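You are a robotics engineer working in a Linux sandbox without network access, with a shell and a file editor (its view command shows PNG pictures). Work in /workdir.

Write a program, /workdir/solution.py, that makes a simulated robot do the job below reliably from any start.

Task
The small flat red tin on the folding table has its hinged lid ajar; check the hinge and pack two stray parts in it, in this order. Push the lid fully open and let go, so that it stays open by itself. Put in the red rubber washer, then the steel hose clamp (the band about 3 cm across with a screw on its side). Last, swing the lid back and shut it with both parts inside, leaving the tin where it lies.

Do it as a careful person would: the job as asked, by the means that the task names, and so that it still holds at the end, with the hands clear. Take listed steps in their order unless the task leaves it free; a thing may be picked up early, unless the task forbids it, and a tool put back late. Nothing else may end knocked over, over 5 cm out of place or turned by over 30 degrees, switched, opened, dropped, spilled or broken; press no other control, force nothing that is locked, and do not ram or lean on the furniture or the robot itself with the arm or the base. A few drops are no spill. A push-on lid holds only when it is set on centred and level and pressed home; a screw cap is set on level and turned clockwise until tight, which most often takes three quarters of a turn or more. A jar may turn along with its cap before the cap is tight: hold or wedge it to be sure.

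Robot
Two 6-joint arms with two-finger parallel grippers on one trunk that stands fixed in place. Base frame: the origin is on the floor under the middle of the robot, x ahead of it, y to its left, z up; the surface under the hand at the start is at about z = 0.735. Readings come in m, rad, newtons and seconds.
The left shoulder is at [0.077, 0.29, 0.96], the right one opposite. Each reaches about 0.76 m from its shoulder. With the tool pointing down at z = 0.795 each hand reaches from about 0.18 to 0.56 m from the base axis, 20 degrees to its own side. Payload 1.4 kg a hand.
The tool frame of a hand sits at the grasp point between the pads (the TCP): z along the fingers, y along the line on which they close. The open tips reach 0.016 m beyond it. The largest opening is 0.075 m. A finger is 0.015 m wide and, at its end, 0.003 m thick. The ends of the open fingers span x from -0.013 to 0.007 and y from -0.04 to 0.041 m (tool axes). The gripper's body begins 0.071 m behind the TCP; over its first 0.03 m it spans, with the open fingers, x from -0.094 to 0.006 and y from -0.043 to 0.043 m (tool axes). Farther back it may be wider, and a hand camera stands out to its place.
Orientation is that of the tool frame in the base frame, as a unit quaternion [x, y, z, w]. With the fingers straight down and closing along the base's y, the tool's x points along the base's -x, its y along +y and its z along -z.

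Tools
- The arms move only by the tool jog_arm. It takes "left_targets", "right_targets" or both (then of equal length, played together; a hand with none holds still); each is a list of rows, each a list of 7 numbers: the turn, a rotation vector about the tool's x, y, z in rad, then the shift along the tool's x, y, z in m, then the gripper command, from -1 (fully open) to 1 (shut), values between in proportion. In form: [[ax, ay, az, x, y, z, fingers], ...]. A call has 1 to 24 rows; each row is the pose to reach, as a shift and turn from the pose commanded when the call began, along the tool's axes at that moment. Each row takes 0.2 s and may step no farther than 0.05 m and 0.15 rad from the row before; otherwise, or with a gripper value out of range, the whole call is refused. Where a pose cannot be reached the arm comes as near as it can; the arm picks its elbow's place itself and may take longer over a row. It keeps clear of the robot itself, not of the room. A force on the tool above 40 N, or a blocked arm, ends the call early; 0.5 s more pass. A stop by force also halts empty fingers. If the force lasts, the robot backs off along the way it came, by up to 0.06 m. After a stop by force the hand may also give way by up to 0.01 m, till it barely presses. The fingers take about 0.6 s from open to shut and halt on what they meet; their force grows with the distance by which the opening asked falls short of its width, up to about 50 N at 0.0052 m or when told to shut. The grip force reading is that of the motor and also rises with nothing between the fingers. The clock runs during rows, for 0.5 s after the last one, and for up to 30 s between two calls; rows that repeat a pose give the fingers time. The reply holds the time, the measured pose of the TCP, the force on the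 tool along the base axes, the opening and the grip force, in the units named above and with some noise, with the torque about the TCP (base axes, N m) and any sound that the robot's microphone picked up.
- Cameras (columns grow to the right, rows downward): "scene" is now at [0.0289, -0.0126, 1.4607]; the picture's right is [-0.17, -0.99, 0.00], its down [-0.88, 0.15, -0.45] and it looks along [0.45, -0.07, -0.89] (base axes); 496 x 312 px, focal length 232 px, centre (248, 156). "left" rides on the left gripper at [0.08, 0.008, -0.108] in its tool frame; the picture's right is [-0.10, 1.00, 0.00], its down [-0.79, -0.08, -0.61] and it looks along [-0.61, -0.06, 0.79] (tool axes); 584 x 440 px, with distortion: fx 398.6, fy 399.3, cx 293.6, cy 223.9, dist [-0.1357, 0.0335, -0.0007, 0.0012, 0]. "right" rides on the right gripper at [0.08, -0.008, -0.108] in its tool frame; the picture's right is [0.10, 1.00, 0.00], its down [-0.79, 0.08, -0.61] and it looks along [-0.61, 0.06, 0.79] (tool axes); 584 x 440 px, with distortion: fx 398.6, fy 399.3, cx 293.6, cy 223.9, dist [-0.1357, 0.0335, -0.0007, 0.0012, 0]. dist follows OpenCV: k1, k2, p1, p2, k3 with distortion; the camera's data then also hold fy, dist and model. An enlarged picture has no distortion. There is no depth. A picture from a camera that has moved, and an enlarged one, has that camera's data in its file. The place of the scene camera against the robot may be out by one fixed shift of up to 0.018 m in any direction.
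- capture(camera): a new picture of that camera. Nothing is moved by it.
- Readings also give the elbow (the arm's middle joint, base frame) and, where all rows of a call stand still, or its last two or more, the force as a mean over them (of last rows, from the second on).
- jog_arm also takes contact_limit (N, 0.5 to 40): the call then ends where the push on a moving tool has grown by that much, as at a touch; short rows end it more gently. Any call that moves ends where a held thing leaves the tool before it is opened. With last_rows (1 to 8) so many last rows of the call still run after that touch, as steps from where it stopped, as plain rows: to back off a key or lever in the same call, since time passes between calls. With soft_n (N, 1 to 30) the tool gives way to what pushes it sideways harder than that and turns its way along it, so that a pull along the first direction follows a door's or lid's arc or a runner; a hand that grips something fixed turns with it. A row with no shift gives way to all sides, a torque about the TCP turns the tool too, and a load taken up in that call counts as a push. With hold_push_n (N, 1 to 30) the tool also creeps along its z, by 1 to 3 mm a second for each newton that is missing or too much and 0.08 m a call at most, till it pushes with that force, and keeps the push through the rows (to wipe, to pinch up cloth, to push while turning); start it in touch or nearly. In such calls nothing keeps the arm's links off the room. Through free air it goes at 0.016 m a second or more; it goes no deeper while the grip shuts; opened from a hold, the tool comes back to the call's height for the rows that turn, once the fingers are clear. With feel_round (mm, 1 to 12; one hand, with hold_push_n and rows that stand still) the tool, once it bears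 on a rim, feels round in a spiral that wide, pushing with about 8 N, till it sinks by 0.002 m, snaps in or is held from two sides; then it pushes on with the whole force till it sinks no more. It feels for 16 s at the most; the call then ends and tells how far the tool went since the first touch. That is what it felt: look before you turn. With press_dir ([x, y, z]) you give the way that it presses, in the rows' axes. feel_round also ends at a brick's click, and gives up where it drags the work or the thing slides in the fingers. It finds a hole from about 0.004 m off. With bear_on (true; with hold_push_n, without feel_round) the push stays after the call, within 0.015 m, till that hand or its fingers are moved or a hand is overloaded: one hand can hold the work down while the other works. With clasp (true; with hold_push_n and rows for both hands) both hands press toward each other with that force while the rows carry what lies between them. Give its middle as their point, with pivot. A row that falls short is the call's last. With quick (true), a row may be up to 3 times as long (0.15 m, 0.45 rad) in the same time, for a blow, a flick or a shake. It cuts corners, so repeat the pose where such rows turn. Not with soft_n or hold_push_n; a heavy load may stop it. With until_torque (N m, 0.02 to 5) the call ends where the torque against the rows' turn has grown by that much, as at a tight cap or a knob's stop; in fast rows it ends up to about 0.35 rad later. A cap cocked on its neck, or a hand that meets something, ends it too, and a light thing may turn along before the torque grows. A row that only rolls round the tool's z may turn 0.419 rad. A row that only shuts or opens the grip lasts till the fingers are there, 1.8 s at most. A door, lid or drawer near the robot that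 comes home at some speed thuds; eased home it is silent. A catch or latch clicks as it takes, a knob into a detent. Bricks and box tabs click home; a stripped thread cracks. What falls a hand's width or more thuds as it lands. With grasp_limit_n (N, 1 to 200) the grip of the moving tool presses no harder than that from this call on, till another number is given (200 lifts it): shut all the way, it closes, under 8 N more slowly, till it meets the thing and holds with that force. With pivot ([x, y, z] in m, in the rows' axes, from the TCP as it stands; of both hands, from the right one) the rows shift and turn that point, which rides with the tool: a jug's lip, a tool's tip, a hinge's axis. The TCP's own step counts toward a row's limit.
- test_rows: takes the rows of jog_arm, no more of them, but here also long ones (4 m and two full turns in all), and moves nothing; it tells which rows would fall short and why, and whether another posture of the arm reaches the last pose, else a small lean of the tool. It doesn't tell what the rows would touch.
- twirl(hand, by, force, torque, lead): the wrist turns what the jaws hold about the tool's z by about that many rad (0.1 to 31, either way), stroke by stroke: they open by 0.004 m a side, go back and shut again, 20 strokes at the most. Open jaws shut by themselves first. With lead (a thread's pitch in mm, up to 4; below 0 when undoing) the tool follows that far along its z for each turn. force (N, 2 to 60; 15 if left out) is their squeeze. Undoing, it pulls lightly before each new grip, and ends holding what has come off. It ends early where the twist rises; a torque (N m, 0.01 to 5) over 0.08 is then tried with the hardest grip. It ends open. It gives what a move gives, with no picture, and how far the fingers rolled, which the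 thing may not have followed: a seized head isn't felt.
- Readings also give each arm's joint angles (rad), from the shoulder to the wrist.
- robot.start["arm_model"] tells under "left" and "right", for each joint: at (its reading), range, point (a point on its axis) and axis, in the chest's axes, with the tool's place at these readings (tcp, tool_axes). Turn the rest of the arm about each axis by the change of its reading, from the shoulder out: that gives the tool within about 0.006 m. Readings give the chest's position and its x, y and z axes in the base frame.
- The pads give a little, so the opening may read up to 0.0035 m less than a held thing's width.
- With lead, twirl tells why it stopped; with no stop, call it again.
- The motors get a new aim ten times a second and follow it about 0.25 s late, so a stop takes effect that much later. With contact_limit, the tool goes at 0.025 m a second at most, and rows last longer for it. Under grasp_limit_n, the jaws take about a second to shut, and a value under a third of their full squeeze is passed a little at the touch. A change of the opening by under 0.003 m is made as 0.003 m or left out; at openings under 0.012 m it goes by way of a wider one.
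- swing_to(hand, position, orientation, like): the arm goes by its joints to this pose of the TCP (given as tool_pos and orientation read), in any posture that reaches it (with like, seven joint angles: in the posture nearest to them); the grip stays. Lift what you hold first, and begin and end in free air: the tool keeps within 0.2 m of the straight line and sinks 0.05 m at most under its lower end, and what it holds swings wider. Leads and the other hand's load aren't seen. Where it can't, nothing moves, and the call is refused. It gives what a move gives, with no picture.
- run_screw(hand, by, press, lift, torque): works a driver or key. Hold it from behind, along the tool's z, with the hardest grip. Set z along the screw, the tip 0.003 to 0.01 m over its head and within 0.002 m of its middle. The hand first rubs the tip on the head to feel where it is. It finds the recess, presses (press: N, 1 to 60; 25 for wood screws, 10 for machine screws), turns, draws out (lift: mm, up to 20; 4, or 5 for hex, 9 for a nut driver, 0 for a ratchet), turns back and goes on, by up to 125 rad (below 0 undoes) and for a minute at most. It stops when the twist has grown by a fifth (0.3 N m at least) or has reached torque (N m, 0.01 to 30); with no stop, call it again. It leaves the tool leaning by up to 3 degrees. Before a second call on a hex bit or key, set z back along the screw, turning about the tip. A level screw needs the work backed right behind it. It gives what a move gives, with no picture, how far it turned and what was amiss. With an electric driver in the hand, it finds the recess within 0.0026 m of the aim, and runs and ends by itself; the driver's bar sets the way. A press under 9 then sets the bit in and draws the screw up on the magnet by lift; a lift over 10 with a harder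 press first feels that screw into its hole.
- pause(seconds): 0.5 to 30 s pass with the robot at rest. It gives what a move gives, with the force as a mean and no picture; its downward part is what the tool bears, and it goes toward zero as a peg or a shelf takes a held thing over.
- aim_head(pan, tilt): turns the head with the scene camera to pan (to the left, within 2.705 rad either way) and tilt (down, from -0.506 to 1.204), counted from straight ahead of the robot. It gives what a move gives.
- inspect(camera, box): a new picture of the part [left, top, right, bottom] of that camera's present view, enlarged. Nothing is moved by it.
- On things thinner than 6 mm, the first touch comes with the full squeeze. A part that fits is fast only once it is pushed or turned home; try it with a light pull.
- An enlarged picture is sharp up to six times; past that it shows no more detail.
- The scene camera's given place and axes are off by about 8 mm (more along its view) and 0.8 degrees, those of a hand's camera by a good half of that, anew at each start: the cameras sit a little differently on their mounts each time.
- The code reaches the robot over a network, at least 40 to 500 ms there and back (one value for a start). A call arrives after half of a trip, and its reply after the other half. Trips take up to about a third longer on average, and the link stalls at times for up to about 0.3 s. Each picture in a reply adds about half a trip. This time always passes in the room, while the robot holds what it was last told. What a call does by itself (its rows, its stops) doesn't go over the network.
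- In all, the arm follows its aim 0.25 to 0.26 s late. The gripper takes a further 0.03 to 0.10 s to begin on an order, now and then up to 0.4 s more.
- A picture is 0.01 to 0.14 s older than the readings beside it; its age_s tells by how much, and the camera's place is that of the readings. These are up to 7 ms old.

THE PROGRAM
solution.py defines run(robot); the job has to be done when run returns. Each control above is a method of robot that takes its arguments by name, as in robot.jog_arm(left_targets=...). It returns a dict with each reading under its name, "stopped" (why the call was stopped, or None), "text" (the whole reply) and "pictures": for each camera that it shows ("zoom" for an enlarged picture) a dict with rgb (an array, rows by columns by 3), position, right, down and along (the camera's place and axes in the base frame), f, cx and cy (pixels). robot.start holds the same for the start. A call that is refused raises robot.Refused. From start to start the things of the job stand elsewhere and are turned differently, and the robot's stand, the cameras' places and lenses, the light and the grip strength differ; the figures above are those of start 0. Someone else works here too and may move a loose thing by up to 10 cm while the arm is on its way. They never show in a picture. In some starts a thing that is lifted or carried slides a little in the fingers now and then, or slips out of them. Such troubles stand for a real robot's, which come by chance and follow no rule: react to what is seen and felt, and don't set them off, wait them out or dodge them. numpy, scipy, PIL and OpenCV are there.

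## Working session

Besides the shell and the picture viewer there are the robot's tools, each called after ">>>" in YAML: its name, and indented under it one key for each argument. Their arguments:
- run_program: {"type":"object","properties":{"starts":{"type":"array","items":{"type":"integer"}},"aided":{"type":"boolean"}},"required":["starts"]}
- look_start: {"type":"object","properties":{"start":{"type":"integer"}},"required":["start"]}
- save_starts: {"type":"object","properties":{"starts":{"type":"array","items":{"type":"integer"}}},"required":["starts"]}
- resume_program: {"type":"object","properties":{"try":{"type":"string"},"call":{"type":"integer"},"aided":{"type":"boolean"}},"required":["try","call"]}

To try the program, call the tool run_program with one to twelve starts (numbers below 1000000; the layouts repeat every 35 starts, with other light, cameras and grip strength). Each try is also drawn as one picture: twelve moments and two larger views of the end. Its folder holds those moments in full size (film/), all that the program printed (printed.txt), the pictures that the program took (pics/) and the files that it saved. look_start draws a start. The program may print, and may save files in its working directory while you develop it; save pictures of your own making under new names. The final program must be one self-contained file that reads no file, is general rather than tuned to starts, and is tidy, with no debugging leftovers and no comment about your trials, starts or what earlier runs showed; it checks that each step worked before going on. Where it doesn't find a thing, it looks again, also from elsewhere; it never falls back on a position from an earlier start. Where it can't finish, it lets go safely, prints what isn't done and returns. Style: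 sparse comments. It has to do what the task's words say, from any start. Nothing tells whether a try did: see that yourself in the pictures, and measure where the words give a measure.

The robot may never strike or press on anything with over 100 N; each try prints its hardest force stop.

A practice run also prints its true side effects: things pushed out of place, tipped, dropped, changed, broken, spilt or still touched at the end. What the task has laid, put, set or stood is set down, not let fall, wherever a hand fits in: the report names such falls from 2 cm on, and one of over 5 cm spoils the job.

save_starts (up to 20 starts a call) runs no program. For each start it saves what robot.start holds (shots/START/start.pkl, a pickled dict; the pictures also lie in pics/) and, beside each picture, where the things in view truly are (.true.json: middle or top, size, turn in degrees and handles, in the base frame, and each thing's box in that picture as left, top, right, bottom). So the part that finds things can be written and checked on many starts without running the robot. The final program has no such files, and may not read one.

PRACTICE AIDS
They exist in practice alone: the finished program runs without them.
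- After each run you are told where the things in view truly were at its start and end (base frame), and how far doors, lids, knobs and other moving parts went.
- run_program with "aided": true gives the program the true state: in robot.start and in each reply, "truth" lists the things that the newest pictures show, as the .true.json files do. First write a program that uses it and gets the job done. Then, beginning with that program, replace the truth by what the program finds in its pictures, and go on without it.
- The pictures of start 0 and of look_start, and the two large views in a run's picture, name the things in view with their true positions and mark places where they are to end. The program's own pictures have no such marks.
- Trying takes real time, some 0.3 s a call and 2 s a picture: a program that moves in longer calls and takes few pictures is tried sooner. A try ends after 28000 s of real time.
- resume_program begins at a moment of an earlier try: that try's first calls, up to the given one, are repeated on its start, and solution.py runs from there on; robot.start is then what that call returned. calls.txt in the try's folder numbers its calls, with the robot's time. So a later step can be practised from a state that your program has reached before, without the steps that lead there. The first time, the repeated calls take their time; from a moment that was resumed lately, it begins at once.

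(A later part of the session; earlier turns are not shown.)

```bash
cd /workdir; sed -n 1,520p solution.py
```

```text
"""Open the small red tin, pack the washer and the hose clamp in it, and shut it.

The tin is lighter than its hinge is stiff, so one hand holds it down while the other pushes the lid.
The tin's known outline also serves to calibrate the arms and the cameras.
"""
from contextlib import suppress
from copy import deepcopy
from dataclasses import dataclass, replace
from itertools import permutations, product

import cv2
import numpy as np
from scipy.ndimage import distance_transform_edt, map_coordinates
from scipy.optimize import least_squares
from scipy.spatial.distance import cdist
from scipy.spatial.transform import Rotation

TABLE = 0.735
UP = np.array([0.0, 0.0, 1.0])
DOWN = np.diag([-1.0, 1.0, -1.0])
DEG = np.pi / 180
SIDES = {"left": -1, "right": 1}


class Failed(Exception):
    pass


def turn(vector):
    return Rotation.from_rotvec(np.reshape(vector, (-1, 3))).as_matrix().reshape(*np.shape(vector), 3)


def turn_of(matrix):
    return Rotation.from_matrix(matrix).as_rotvec()


def dot(a, b):
    return (a * b).sum(-1)


def norm(a):
    return np.linalg.norm(a, axis=-1)


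def placed(points, p, R):
    return points @ np.swapaxes(R, -1, -2) + np.asarray(p)[..., None, :]


# ---------------------------------------------------------------- arm and hand geometry

WRIST = np.array([-0.044, 0.0, -0.1663])
UPPER_ARM, FOREARM, CRANK, NECK = 0.264, 0.2523, 0.2402, 0.074
JOINT_LOW = np.array([-1.0, -1.45, 0.50, -1.48, 0.10, -2.0])
JOINT_HIGH = np.array([1.6, 1.95, 2.90, 1.48, 3.04, 2.0])
PARKED = np.array([-0.15, 0.0, 1.65, 1.4, 1.57, 0.0])
DECK_EDGE = np.array([0.14, 0.893])
TIP, WIDEST = 0.0157, 0.075
# x, y, depth behind the fingertips, radius
HAND_BALLS = np.array(
    [[-0.002, 0, 0.008, 0.009], [-0.002, 0, 0.026, 0.011], [-0.017, 0, 0.028, 0.011], [-0.008, 0, 0.052, 0.021],
     [-0.035, 0, 0.055, 0.021], *[[x, y, 0.088, 0.026] for x in (-0.012, -0.044, -0.076) for y in (-0.021, 0.021)],
     [-0.044, 0, 0.12, 0.034], [-0.044, 0, 0.15, 0.034], [-0.044, 0, 0.182, 0.036], [0.005, 0, 0.162, 0.016],
     [0.045, 0, 0.15, 0.016], [0.088, 0, 0.134, 0.025]]) * [1, 1, -1, 1] + [0, 0, TIP, 0]
BALL_RADII = np.r_[HAND_BALLS[:, 3], 0.052, 0.052, 0.042, 0.042, 0.058, 0.058, 0.058]
# The robot keeps a wider berth round its wrist motors.
GUARD_RADII = BALL_RADII + 0.02 * (np.arange(len(BALL_RADII)) == len(HAND_BALLS))


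def shoulder(side):
    return np.array([0.06, -0.3 * side, 0.96])


def joints_for(side, p, R):
    w = p + R @ WRIST - shoulder(side)
    azimuth = np.arctan2(w[..., 1], w[..., 0])
    out = np.stack([np.cos(azimuth), np.sin(azimuth), 0 * azimuth], -1)
    z = R[..., 2]
    pitch = np.arctan2(dot(z, out), z[..., 2]) % (2 * np.pi)
    sway = np.arcsin(np.clip(dot(z, np.cross(UP, out)), -1, 1))
    a, b = norm(w[..., :2]) - 0.02 - NECK * np.sin(pitch), w[..., 2] - NECK * np.cos(pitch)
    bend = np.arccos(np.clip((a * a + b * b - UPPER_ARM**2 - FOREARM**2) / (2 * UPPER_ARM * FOREARM), -1, 1))
    lift = np.arctan2(a, b) - np.arctan2(FOREARM * np.sin(bend), UPPER_ARM + FOREARM * np.cos(bend))
    unrolled = np.cos(pitch)[..., None] * out - np.sin(pitch)[..., None] * UP
    roll = np.arctan2(-dot(unrolled, R[..., 1]), dot(unrolled, R[..., 0]))
    return np.stack([side * azimuth, lift, bend + CRANK, pitch - lift - bend - CRANK,
                     np.pi / 2 - side * sway, side * roll], -1)


def links(side, q):
    """The tool's place and axes, and points along the arm from the wrist motor to the elbow."""
    azimuth = side * q[..., 0]
    out = np.stack([np.cos(azimuth), np.sin(azimuth), 0 * azimuth], -1)

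    def along(angle):
        return np.sin(angle)[..., None] * out + np.cos(angle)[..., None] * UP

    pitch = q[..., 1] + q[..., 2] + q[..., 3]
    elbow = shoulder(side) + 0.02 * out + UPPER_ARM * along(q[..., 1])
    knuckle = elbow + FOREARM * along(q[..., 1] + q[..., 2] - CRANK)
    wrist = knuckle + NECK * along(pitch)
    sway, roll = side * (np.pi / 2 - q[..., 4, None]), side * q[..., 5, None]
    z = np.cos(sway) * along(pitch) + np.sin(sway) * np.cross(UP, out)
    unrolled = along(pitch + np.pi / 2)
    x = np.cos(roll) * unrolled + np.sin(roll) * np.cross(z, unrolled)
    R = np.stack([x, np.cross(z, x), z], -1)
    corner = elbow + FOREARM * np.sin(CRANK) * along(q[..., 1] + q[..., 2] - np.pi / 2)
    chain = [wrist - 0.04 * unrolled, *np.linspace(knuckle, corner, 5), elbow]
    return wrist - R @ WRIST, R, np.stack(chain, -2)


def arm_balls(p, R, chain):
    return np.concatenate([placed(HAND_BALLS[:, :3], p, R), chain], -2)


def ball_gaps(some, others, radii):
    flat, shape = others.reshape(-1, 3), others.shape[:-1]
    return np.array([((cdist(balls, flat) - radii[:, None]).min(0).reshape(shape) - radii).min((-2, -1)) for balls in some])


def deck_gap(balls):
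    return (norm(np.maximum(balls[..., ::2] - DECK_EDGE, 0)) - BALL_RADII).min(-1)


def joint_room(q):
    return np.minimum(q - JOINT_LOW, JOINT_HIGH - q).min(-1)


def finger_thickness(depth):
    return np.interp(depth, [0, 0.028, 0.068], [0.0028, 0.0077, 0.026])


def finger_heel(depth):
    return np.interp(depth, [0, 0.052, 0.066], [-0.0042, -0.05, -0.092])


def finger_distance(points):
    """Distance to the shut fingers, for points in the tool's frame."""
    x, y, depth = points[..., 0], points[..., 1], TIP - points[..., 2]
    return box_distance(np.maximum(x - 0.0065, 0.75 * (finger_heel(depth) - x)), np.abs(y) - finger_thickness(depth), -depth)


def finger_edges(length, step):
    """Points along the four long edges of the shut fingers, counted from their tips."""
    return np.array([[x, s * finger_thickness(depth), -depth] for depth in np.arange(0, length, step)
                     for x in (0.0065, finger_heel(depth)) for s in (-1, 1)])


def finger_points(opening, outside=True):
    """Points on the two fingers' outer or inner faces, by turns."""
    points = []
    for depth in np.r_[0:0.03:0.003, 0.03:0.08:0.008]:
        for x in np.linspace(0.0065, finger_heel(depth), 3 + int(depth / 0.012)):
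            y = opening / 2 + outside * finger_thickness(depth)
            points += [[x, -y, TIP - depth], [x, y, TIP - depth]]
    return np.array(points)


def hand_shape(opening):
    """Points on and between the fingers and on their rails, then balls for motor and camera; and all their radii."""
    rails = product(np.linspace(-0.094, 0.006, 7), np.linspace(-0.044, 0.044, 5), [TIP - 0.087, TIP - 0.105])
    fingers = [finger_points(opening) * [1, share, 1] for share in ([1, 0.6, 0.2] if opening else [1])]
    points = np.vstack([*fingers, list(rails)])
    return np.vstack([points, HAND_BALLS[11:, :3]]), np.r_[np.zeros(len(points)), HAND_BALLS[11:, 3]]


def leaning(settings):
    """Tool axes from rows that begin with the lean about x and y and the turn about the vertical."""
    return turn(settings[..., :3] * [1, 1, 0]) @ turn(settings[..., :3] * UP) @ DOWN


# ---------------------------------------------------------------- the tin
# Its frame: origin under its middle, x along the hinge, y toward the hinge.

TIN_HALF, TIN_HEIGHT, TIN_FLOOR, TIN_CORNER = np.array([0.060, 0.036]), 0.018, 0.004, 0.008
HINGE, LID_LENGTH, LID_INSIDE, LID_OUTSIDE = np.array([0.0, 0.037, 0.019]), 0.074, -0.005, 0.003
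FULLY_OPEN = 130 * DEG
BACK_OFF, LOOK_FROM, LEAD_IN = 0.06, 0.04, 0.012


def rounded_ring(half, inset, z):
    angle = (np.arange(4)[:, None] * np.pi / 2 + np.linspace(0, np.pi / 2, 5)).ravel()
    corner = np.repeat([[1, 1], [-1, 1], [-1, -1], [1, -1]], 5, 0) * (half - TIN_CORNER)
    return np.c_[corner + (TIN_CORNER - inset) * np.c_[np.cos(angle), np.sin(angle)], np.full(20, z)]


BODY_POINTS = np.vstack([rounded_ring(TIN_HALF, i, z) for i, z in [(0.0018, 0), (0, 0.0018), (0, TIN_HEIGHT)]])
LID_POINTS = np.vstack([rounded_ring(TIN_HALF + 0.0008, i, z)
                        for i, z in [(0, 0.0142), (0, 0.0197), (0.0007, 0.0213), (0.0023, 0.022)]])


def lid_axes(angle):
    """Rows: along the hinge, from the hinge to the free edge, out of the lid's top."""
    c, s = np.cos(angle), np.sin(angle)
    return np.array([[1, 0, 0], [0, -c, s], [0, s, c]])


def box_distance(*beyond):
    """The distance from a box, negative inside it, given how far a point lies beyond it along each axis."""
    return np.sqrt((np.maximum(beyond, 0) ** 2).sum(0)) + np.minimum(np.max(beyond, 0), 0)


def beyond_wall(points):
    return box_distance(*(np.abs(points[..., k]) - TIN_HALF[k] + TIN_CORNER for k in range(2))) - TIN_CORNER


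def wall_distance(points):
    return np.hypot(beyond_wall(points), np.maximum(points[..., 2] - TIN_HEIGHT, 0))


def lid_distance(points, first, last):
    """Distance to the space that the lid sweeps between two angles."""
    x, y, z = np.moveaxis(points - HINGE, -1, 0)
    radius, angle = np.hypot(y, z), (np.arctan2(z, -y) + np.pi / 2) % (2 * np.pi) - np.pi / 2
    off = angle - np.clip(angle, min(first, last), max(first, last))
    r, n = radius * np.cos(off), radius * np.sin(off)
    return box_distance(np.abs(x) - TIN_HALF[0] - 0.001, np.maximum(r - LID_LENGTH, -r),
                        np.maximum(n - LID_OUTSIDE, LID_INSIDE - n))


@dataclass
class Tin:
    x: float
    y: float
    yaw: float
    lid: float

    @property
    def origin(self):
        return np.array([self.x, self.y, TABLE])

    @property
    def axes(self):
        return turn(UP * self.yaw)

    @property
    def opened_wide(self):
        return self.lid > 100 * DEG

    def world(self, points):
        return points @ self.axes.T + self.origin

    def local(self, points):
        return (points - self.origin) @ self.axes

    def corners(self):
        return self.world(np.vstack([BODY_POINTS, (LID_POINTS - HINGE) @ turn([-self.lid, 0, 0]).T + HINGE]))


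@dataclass
class Part:
    """A ring that lies flat. Its place is under its middle; facing is the direction of what sticks out of it."""
    name: str
    red: bool
    bore: float
    radius: float
    reach: float
    height: float
    jaws: float
    place: np.ndarray = None
    facing: float = 0.0
    packed: bool = False

    def distance(self, points):
        x, y, z = np.moveaxis(points - self.place, -1, 0)
        return np.hypot(np.maximum(np.hypot(x, y) - self.reach, 0), np.maximum(z - self.height, 0))


# ---------------------------------------------------------------- pictures and calibration

@dataclass
class View:
    camera: str
    rgb: np.ndarray
    position: np.ndarray
    axes: np.ndarray
    lens: np.ndarray
    dist: np.ndarray
    hidden: np.ndarray = None

    @staticmethod
    def of(camera, picture):
        axes = Rotation.from_matrix(np.c_[picture["right"], picture["down"], picture["along"]]).as_matrix()
        lens = np.array([[picture["f"], 0, picture["cx"]], [0, picture.get("fy", picture["f"]), picture["cy"]], [0, 0, 1]])
        return View(camera, np.asarray(picture["rgb"]), np.array(picture["position"], float), axes, lens,
                    np.array(picture.get("dist", np.zeros(5)), float))

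    def depth(self, points):
        return (points - self.position) @ self.axes[:, 2]

    def project(self, points):
        seen = (points - self.position) @ self.axes
        x, y = np.moveaxis(np.clip(seen[..., :2] / np.maximum(seen[..., 2:], 1e-3), -1.6, 1.6), -1, 0)
        k1, k2, p1, p2, k3 = self.dist
        r = x * x + y * y
        gain = 1 + r * (k1 + r * (k2 + r * k3))
        bent = np.stack([x * gain + 2 * p1 * x * y + p2 * (r + 2 * x * x),
                         y * gain + 2 * p2 * x * y + p1 * (r + 2 * y * y)], -1)
        return bent * np.diag(self.lens)[:2] + self.lens[:2, 2]

    def on_plane(self, pixel, z):
        flat = cv2.undistortPoints(np.array([[pixel]], float), self.lens, self.dist).ravel()
        ray = self.axes @ np.r_[flat, 1]
        return self.position + ray * (z - self.position[2]) / min(ray[2], -0.05)

    def shows(self, pixels):
        return sample(~self.hidden * 1.0, pixels) > 0.99


def sample(image, pixels):
    return map_coordinates(image, [pixels[..., 1], pixels[..., 0]], order=1)


def balanced(rgb, blur):
    image = cv2.GaussianBlur(rgb.astype(np.float32), (0, 0), blur)
    some = image[::4, ::4].reshape(-1, 3)
    grey = some[(some.max(1) < 245) & (some.min(1) > 60) & (some.max(1) < 1.35 * some.min(1))]
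    return image / np.median(grey / grey.mean(1)[:, None], 0) if len(grey) > 50 else image


def redness(image):
    """Each pixel's red chroma, and from 0 to 1 whether it is red paint rather than brown or a red glow in a shadow."""
    r, g, b = np.moveaxis(image, -1, 0)
    chroma = r - 2 * g + b
    share, brown = chroma / (r + g + 12), (g - b) / (np.abs(r - g) + 6)
    tests = [10 * share - 0.5, np.maximum(10 * share - 2.4, chroma / 10 - 0.9), 3.3 - 10 * brown]
    return chroma, np.clip(np.min(tests, 0), 0, 1)


def fingertip_offset(view):
    """The shift of a hand camera (given in tool axes) that puts the open fingers where its picture shows them."""
    strokes = []
    for s in (-1, 1):
        y, edge = s * WIDEST / 2, [s * (WIDEST / 2 + finger_thickness(d)) for d in (0.002, 0.024)]
        strokes += [([0.0065, edge[0], TIP - 0.002], [0.0065, edge[1], TIP - 0.024], 14, [0, s, 0]),
                    ([0.0065, y + s * 0.0006, TIP], [0.0065, y + s * 0.0022, TIP], 3, UP),
                    ([0.0045, y, TIP], [-0.0032, y, TIP], 6, UP),
                    ([-0.0051, y, TIP - 0.001], [-0.0183, y, TIP - 0.016], 12, [-1, 0, 0])]
    points = np.vstack([np.linspace(a, b, n) for a, b, n, _ in strokes])
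    pixels = view.project(points)
    tangent = view.project(points + np.vstack([[np.subtract(b, a) / 20] * n for a, b, n, _ in strokes])) - pixels
    outward = view.project(points + np.vstack([[out] * n for *_, n, out in strokes]) * 0.001) - pixels
    normal = tangent[:, ::-1] * [1, -1] / norm(tangent)[:, None]
    normal *= np.sign(dot(outward, normal))[:, None]
    grey = cv2.GaussianBlur(view.rgb.astype(np.float32).mean(2), (0, 0), 0.7)
    tried = pixels + np.mgrid[-34:35, -34:35].reshape(2, -1).T[:, None]
    step = np.clip(np.log((sample(grey, tried + 2 * normal) + 15) / (sample(grey, tried - 2 * normal) + 15)), -0.3, 0.6)
    near = np.vstack([tried[step[:, half].sum(1).argmax(), half] for half in np.split(np.arange(len(points)), 2)])
    across = near[:, None] + normal[:, None] * np.linspace(-3, 3, 25)[:, None]
    slope = sample(grey, across + 0.6 * normal[:, None]) - sample(grey, across - 0.6 * normal[:, None])
    found, good = across[np.arange(len(points)), slope.argmax(1)], slope.max(1) > 8
    fit = least_squares(lambda shift: good * dot(view.project(points - shift) - found, normal), np.zeros(3),
                        loss="cauchy", f_scale=0.7, x_scale=0.001)
    return fit.x if (good & (np.abs(fit.fun) < 1)).mean() > 0.8 else None


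def outline(view, tin):
    """Points on the tin's silhouette, as weights of its corners, and their outward normals in the picture."""
    corners = view.project(tin.corners()).astype(np.float32)
    split = len(BODY_POINTS)
    hulls = [cv2.convexHull(corners[a:b], returnPoints=False)[:, 0] + a for a, b in [(0, split), (split, None)]]
    weights, normals = [], []
    for hull, other in (hulls, hulls[::-1]):
        ahead = np.roll(hull, -1)
        side = corners[ahead] - corners[hull]
        run = np.r_[0, np.cumsum(norm(side))]
        at = np.arange(0, run[-1], max(run[-1] / 110, 3))
        k = np.searchsorted(run, at, side="right") - 1
        share = ((at - run[k]) / norm(side[k]))[:, None]
        weight = np.eye(len(corners))[hull[k]] * (1 - share) + np.eye(len(corners))[ahead[k]] * share
        normal = side[k, ::-1] * [1, -1] / norm(side[k])[:, None]
        free = [all(cv2.pointPolygonTest(corners[other], tuple(map(float, p + out * n)), True) < most
                    for out, most in [(0, 0.0), (3, -2.0)]) for p, n in zip(weight @ corners, normal)]
        weights.append(weight[free])
        normals.append(normal[free])
    return np.vstack(weights), np.vstack(normals)


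def red_edges(red, pixels, normals, reach):
    """Where red paint ends along each normal, and a weight: low where red bleeds into a dark shadow, 0 for no edge."""
    offsets = np.arange(-reach - 3, reach + 6.1, 0.5)
    across = pixels[:, None] + normals[:, None] * offsets[:, None]
    chroma, paint = sample(red[0], across), sample(red[1], across)
    slope = chroma[:, 5:-13] - chroma[:, 7:-11]
    weight = (slope > 2.5) * (paint[:, 1:-17] > 0.6) * np.where(paint[:, 12:-6] < 0.4, 1, 0.3 * (paint[:, 18:] < 0.4))
    weight[:, 1:-1] *= (slope[:, 1:-1] >= slope[:, :-2]) & (slope[:, 1:-1] >= slope[:, 2:])
    i, j = np.arange(len(pixels)), (slope * weight**2)[:, 1:-1].argmax(1) + 1
    a, b, c = slope[i, j - 1], slope[i, j], slope[i, j + 1]
    between = (weight[i, j] > 0) * 0.25 * (a - c) / (a - 2 * b + c - 1e-6)
    return pixels + normals * (offsets[j + 6] + between)[:, None], weight[i, j]


def red_patches(view, red):
    """A third-size picture: 1 where red, 0 where not, in between where an arm hides the table."""
    patches = np.where(view.hidden, 0.4, red[1]).astype(np.float32)
    return cv2.resize(patches, None, fx=1 / 3, fy=1 / 3, interpolation=cv2.INTER_AREA)


def match_silhouette(view, patches, tin, reach):
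    """How well the tin's silhouette covers red and is edged by other colours, and at what shift in pixels."""
    corners = (view.project(tin.corners()) - 1) / 3
    low = corners.min(0).astype(int) - 5
    size = corners.max(0).astype(int) + 6 - low
    shape = np.zeros(size[::-1], np.float32)
    for part in np.split(np.int32((corners - low) * 16), [len(BODY_POINTS)]):
        cv2.fillConvexPoly(shape, cv2.convexHull(part), 1, shift=4)
    border = cv2.dilate(shape, np.ones((9, 9))) - shape
    reach = int(reach / 3)
    window = cv2.warpAffine(patches, np.c_[np.eye(2), reach - low], tuple(map(int, size + 2 * reach)), borderValue=0.4)
    score = cv2.matchTemplate(window, shape / shape.sum() - border / border.sum(), cv2.TM_CCORR)
    _, best, _, at = cv2.minMaxLoc(score)
    return best, (np.array(at) - reach) * 3.0


class Model:
    """A Kalman filter over the errors of both arms and the head camera, and the tin's pose."""
    # An arm: joint offsets, shift and turn of its shoulder, turn and shift of its camera.
    ARM_SPREAD = np.r_[np.array([0.3, 0.3, 0.6, 3.6, 3.0, 2.4]) * DEG, np.repeat([0.01, 0.7 * DEG, 0.4 * DEG, 0.004], 3)]
    SLOTS = {"left": np.arange(18), "right": np.arange(18, 36), "scene": np.arange(36, 42), "tin": np.arange(42, 46)}

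    def __init__(self, start):
        self.forget()
        self.mounts = {}
        for name in SIDES:
            view, (p, R) = View.of(name, start["pictures"][name]), read_pose(start, name)
            self.mounts[name] = R.T @ (view.position - p), R.T @ view.axes

    def forget(self):
        self.state = np.zeros(46)
        self.spread = np.diag(np.r_[self.ARM_SPREAD, self.ARM_SPREAD, [0.016] * 3, [0.8 * DEG] * 3, [1.0] * 4] ** 2)

    @property
    def tin(self):
        return Tin(*self.state[self.SLOTS["tin"]])

    def doubt_tin(self, shift, yaw, lid):
        self.spread[self.SLOTS["tin"], self.SLOTS["tin"]] += np.array([shift, shift, yaw, lid]) ** 2

    def true_links(self, name, q, state=None):
        errors, base = (self.state if state is None else state)[self.SLOTS[name]], shoulder(SIDES[name])
        p, R, chain = links(SIDES[name], q + errors[:6])
        tilt, shift = turn(errors[9:12]), base + errors[6:9]
        return (p - base) @ tilt.T + shift, tilt @ R, (chain - base) @ tilt.T + shift

    def joints(self, name, p, R):
        errors, base = self.state[self.SLOTS[name]], shoulder(SIDES[name])
        tilt = turn(errors[9:12])
        return joints_for(SIDES[name], (p - base - errors[6:9]) @ tilt + base, tilt.T @ R) - errors[:6]

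    def balls(self, name, q):
        return arm_balls(*self.true_links(name, q))

    def arm_gaps(self, name, postures, other, runs):
        """The least gap between each posture of one arm and each run of the other: truly, or as the robot reckons it."""
        as_read = ball_gaps(arm_balls(*links(SIDES[name], postures)), arm_balls(*links(SIDES[other], runs)), GUARD_RADII)
        return np.minimum(as_read, ball_gaps(self.balls(name, postures), self.balls(other, runs), BALL_RADII))

    def corrected(self, view, state=None):
        errors = (self.state if state is None else state)[self.SLOTS[view.camera]]
        if view.camera == "scene":
            return replace(view, position=view.position + errors[:3], axes=view.axes @ turn(errors[3:]))
        place, axes = self.mounts[view.camera]
        R = view.axes @ axes.T
        p, R, _ = self.true_links(view.camera, joints_for(SIDES[view.camera], view.position - R @ place, R), state)
        twist = turn(errors[12:15])
        return replace(view, position=p + R @ (TIP * UP + twist @ (place + errors[15:] - TIP * UP)), axes=R @ twist @ axes)

    def learn_mount(self, views):
        name = views[0].camera
        place, axes = self.mounts[name]
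        offset = fingertip_offset(replace(views[0], position=place, axes=axes, rgb=np.max([v.rgb for v in views], 0)))
        if offset is not None:
            slots = self.SLOTS[name][15:]
            gain = self.spread[:, slots] @ np.linalg.inv(self.spread[np.ix_(slots, slots)] + np.eye(3) * 0.0007**2)
            self.state = self.state + gain @ (offset - self.state[slots])
            self.spread = self.spread - gain @ self.spread[slots]

    def fit(self, view, red, guess, shift):
        """Fit the tin's outline, starting from a guess shifted in the picture: share matched, state, spread."""
        slack = np.repeat([0.003 * norm(self.corrected(view).position - guess.origin), 0.15 * DEG], 3)
        prior = np.r_[self.state, np.zeros(6)]
        prior[self.SLOTS["tin"][2]] += 2 * np.pi * round((guess.yaw - self.tin.yaw) / (2 * np.pi))
        stiffness = np.diag(np.r_[np.zeros(46), slack**-2])
        stiffness[:46, :46] = np.linalg.inv(self.spread)
        x = prior.copy()
        x[self.SLOTS["tin"]] = guess.x, guess.y, guess.yaw, guess.lid
        free = np.r_[self.SLOTS[view.camera], self.SLOTS["tin"], 46:52]

        def setting(x):
            seen = self.corrected(view, x)
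            seen = replace(seen, position=seen.position + x[46:49], axes=seen.axes @ turn(x[49:]))
            return seen, Tin(*x[self.SLOTS["tin"]])

        def pixels_at(x):
            seen, tin = setting(x)
            return seen.project(weights @ tin.corners())

        for reach in (0, 14, 10, 7, 5, 3, 3):
            weights, normals = outline(*setting(x))
            pixels = pixels_at(x)
            found, good = red_edges(red, pixels, normals, reach) if reach else (pixels + shift, 1)
            shown = view.shows(found + 3 * normals) & view.shows(found - 3 * normals)
            if shown.sum() < 40:
                return 0.0, None, None
            slopes = np.zeros((len(pixels), 52))
            nudged = np.array([pixels_at(x + 1e-5 * step) for step in np.eye(52)[free]])
            slopes[:, free] = dot(nudged - pixels, normals).T / 1e-5
            miss, step = dot(found - pixels, normals), np.zeros(52)
            for scale in (2.0, 1.0, 0.5, 0.25):
                left = miss - slopes @ step
                trust = good * shown / (1 + (left / max(scale * reach, 0.7)) ** 2) if reach else shown / 50
                information = stiffness + slopes.T @ (slopes * trust[:, None])
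                step = np.linalg.solve(information, slopes.T @ (trust * miss) - stiffness @ (x - prior))
            x = x + step
        matched = ((good > 0) & (good * (miss - slopes @ step) ** 2 < 1.5))[shown].mean()
        plausible = (x - prior) @ stiffness @ (x - prior) < 45
        return matched * plausible, x[:46], np.linalg.inv(information)[:46, :46]

    def accept(self, view, red, guesses, least=0.6):
        """Take the best fit, if good enough, and give the share that it matched."""
        matched, state, spread = max((self.fit(view, red, *guess) for guess in guesses), key=lambda fit: fit[0])
```

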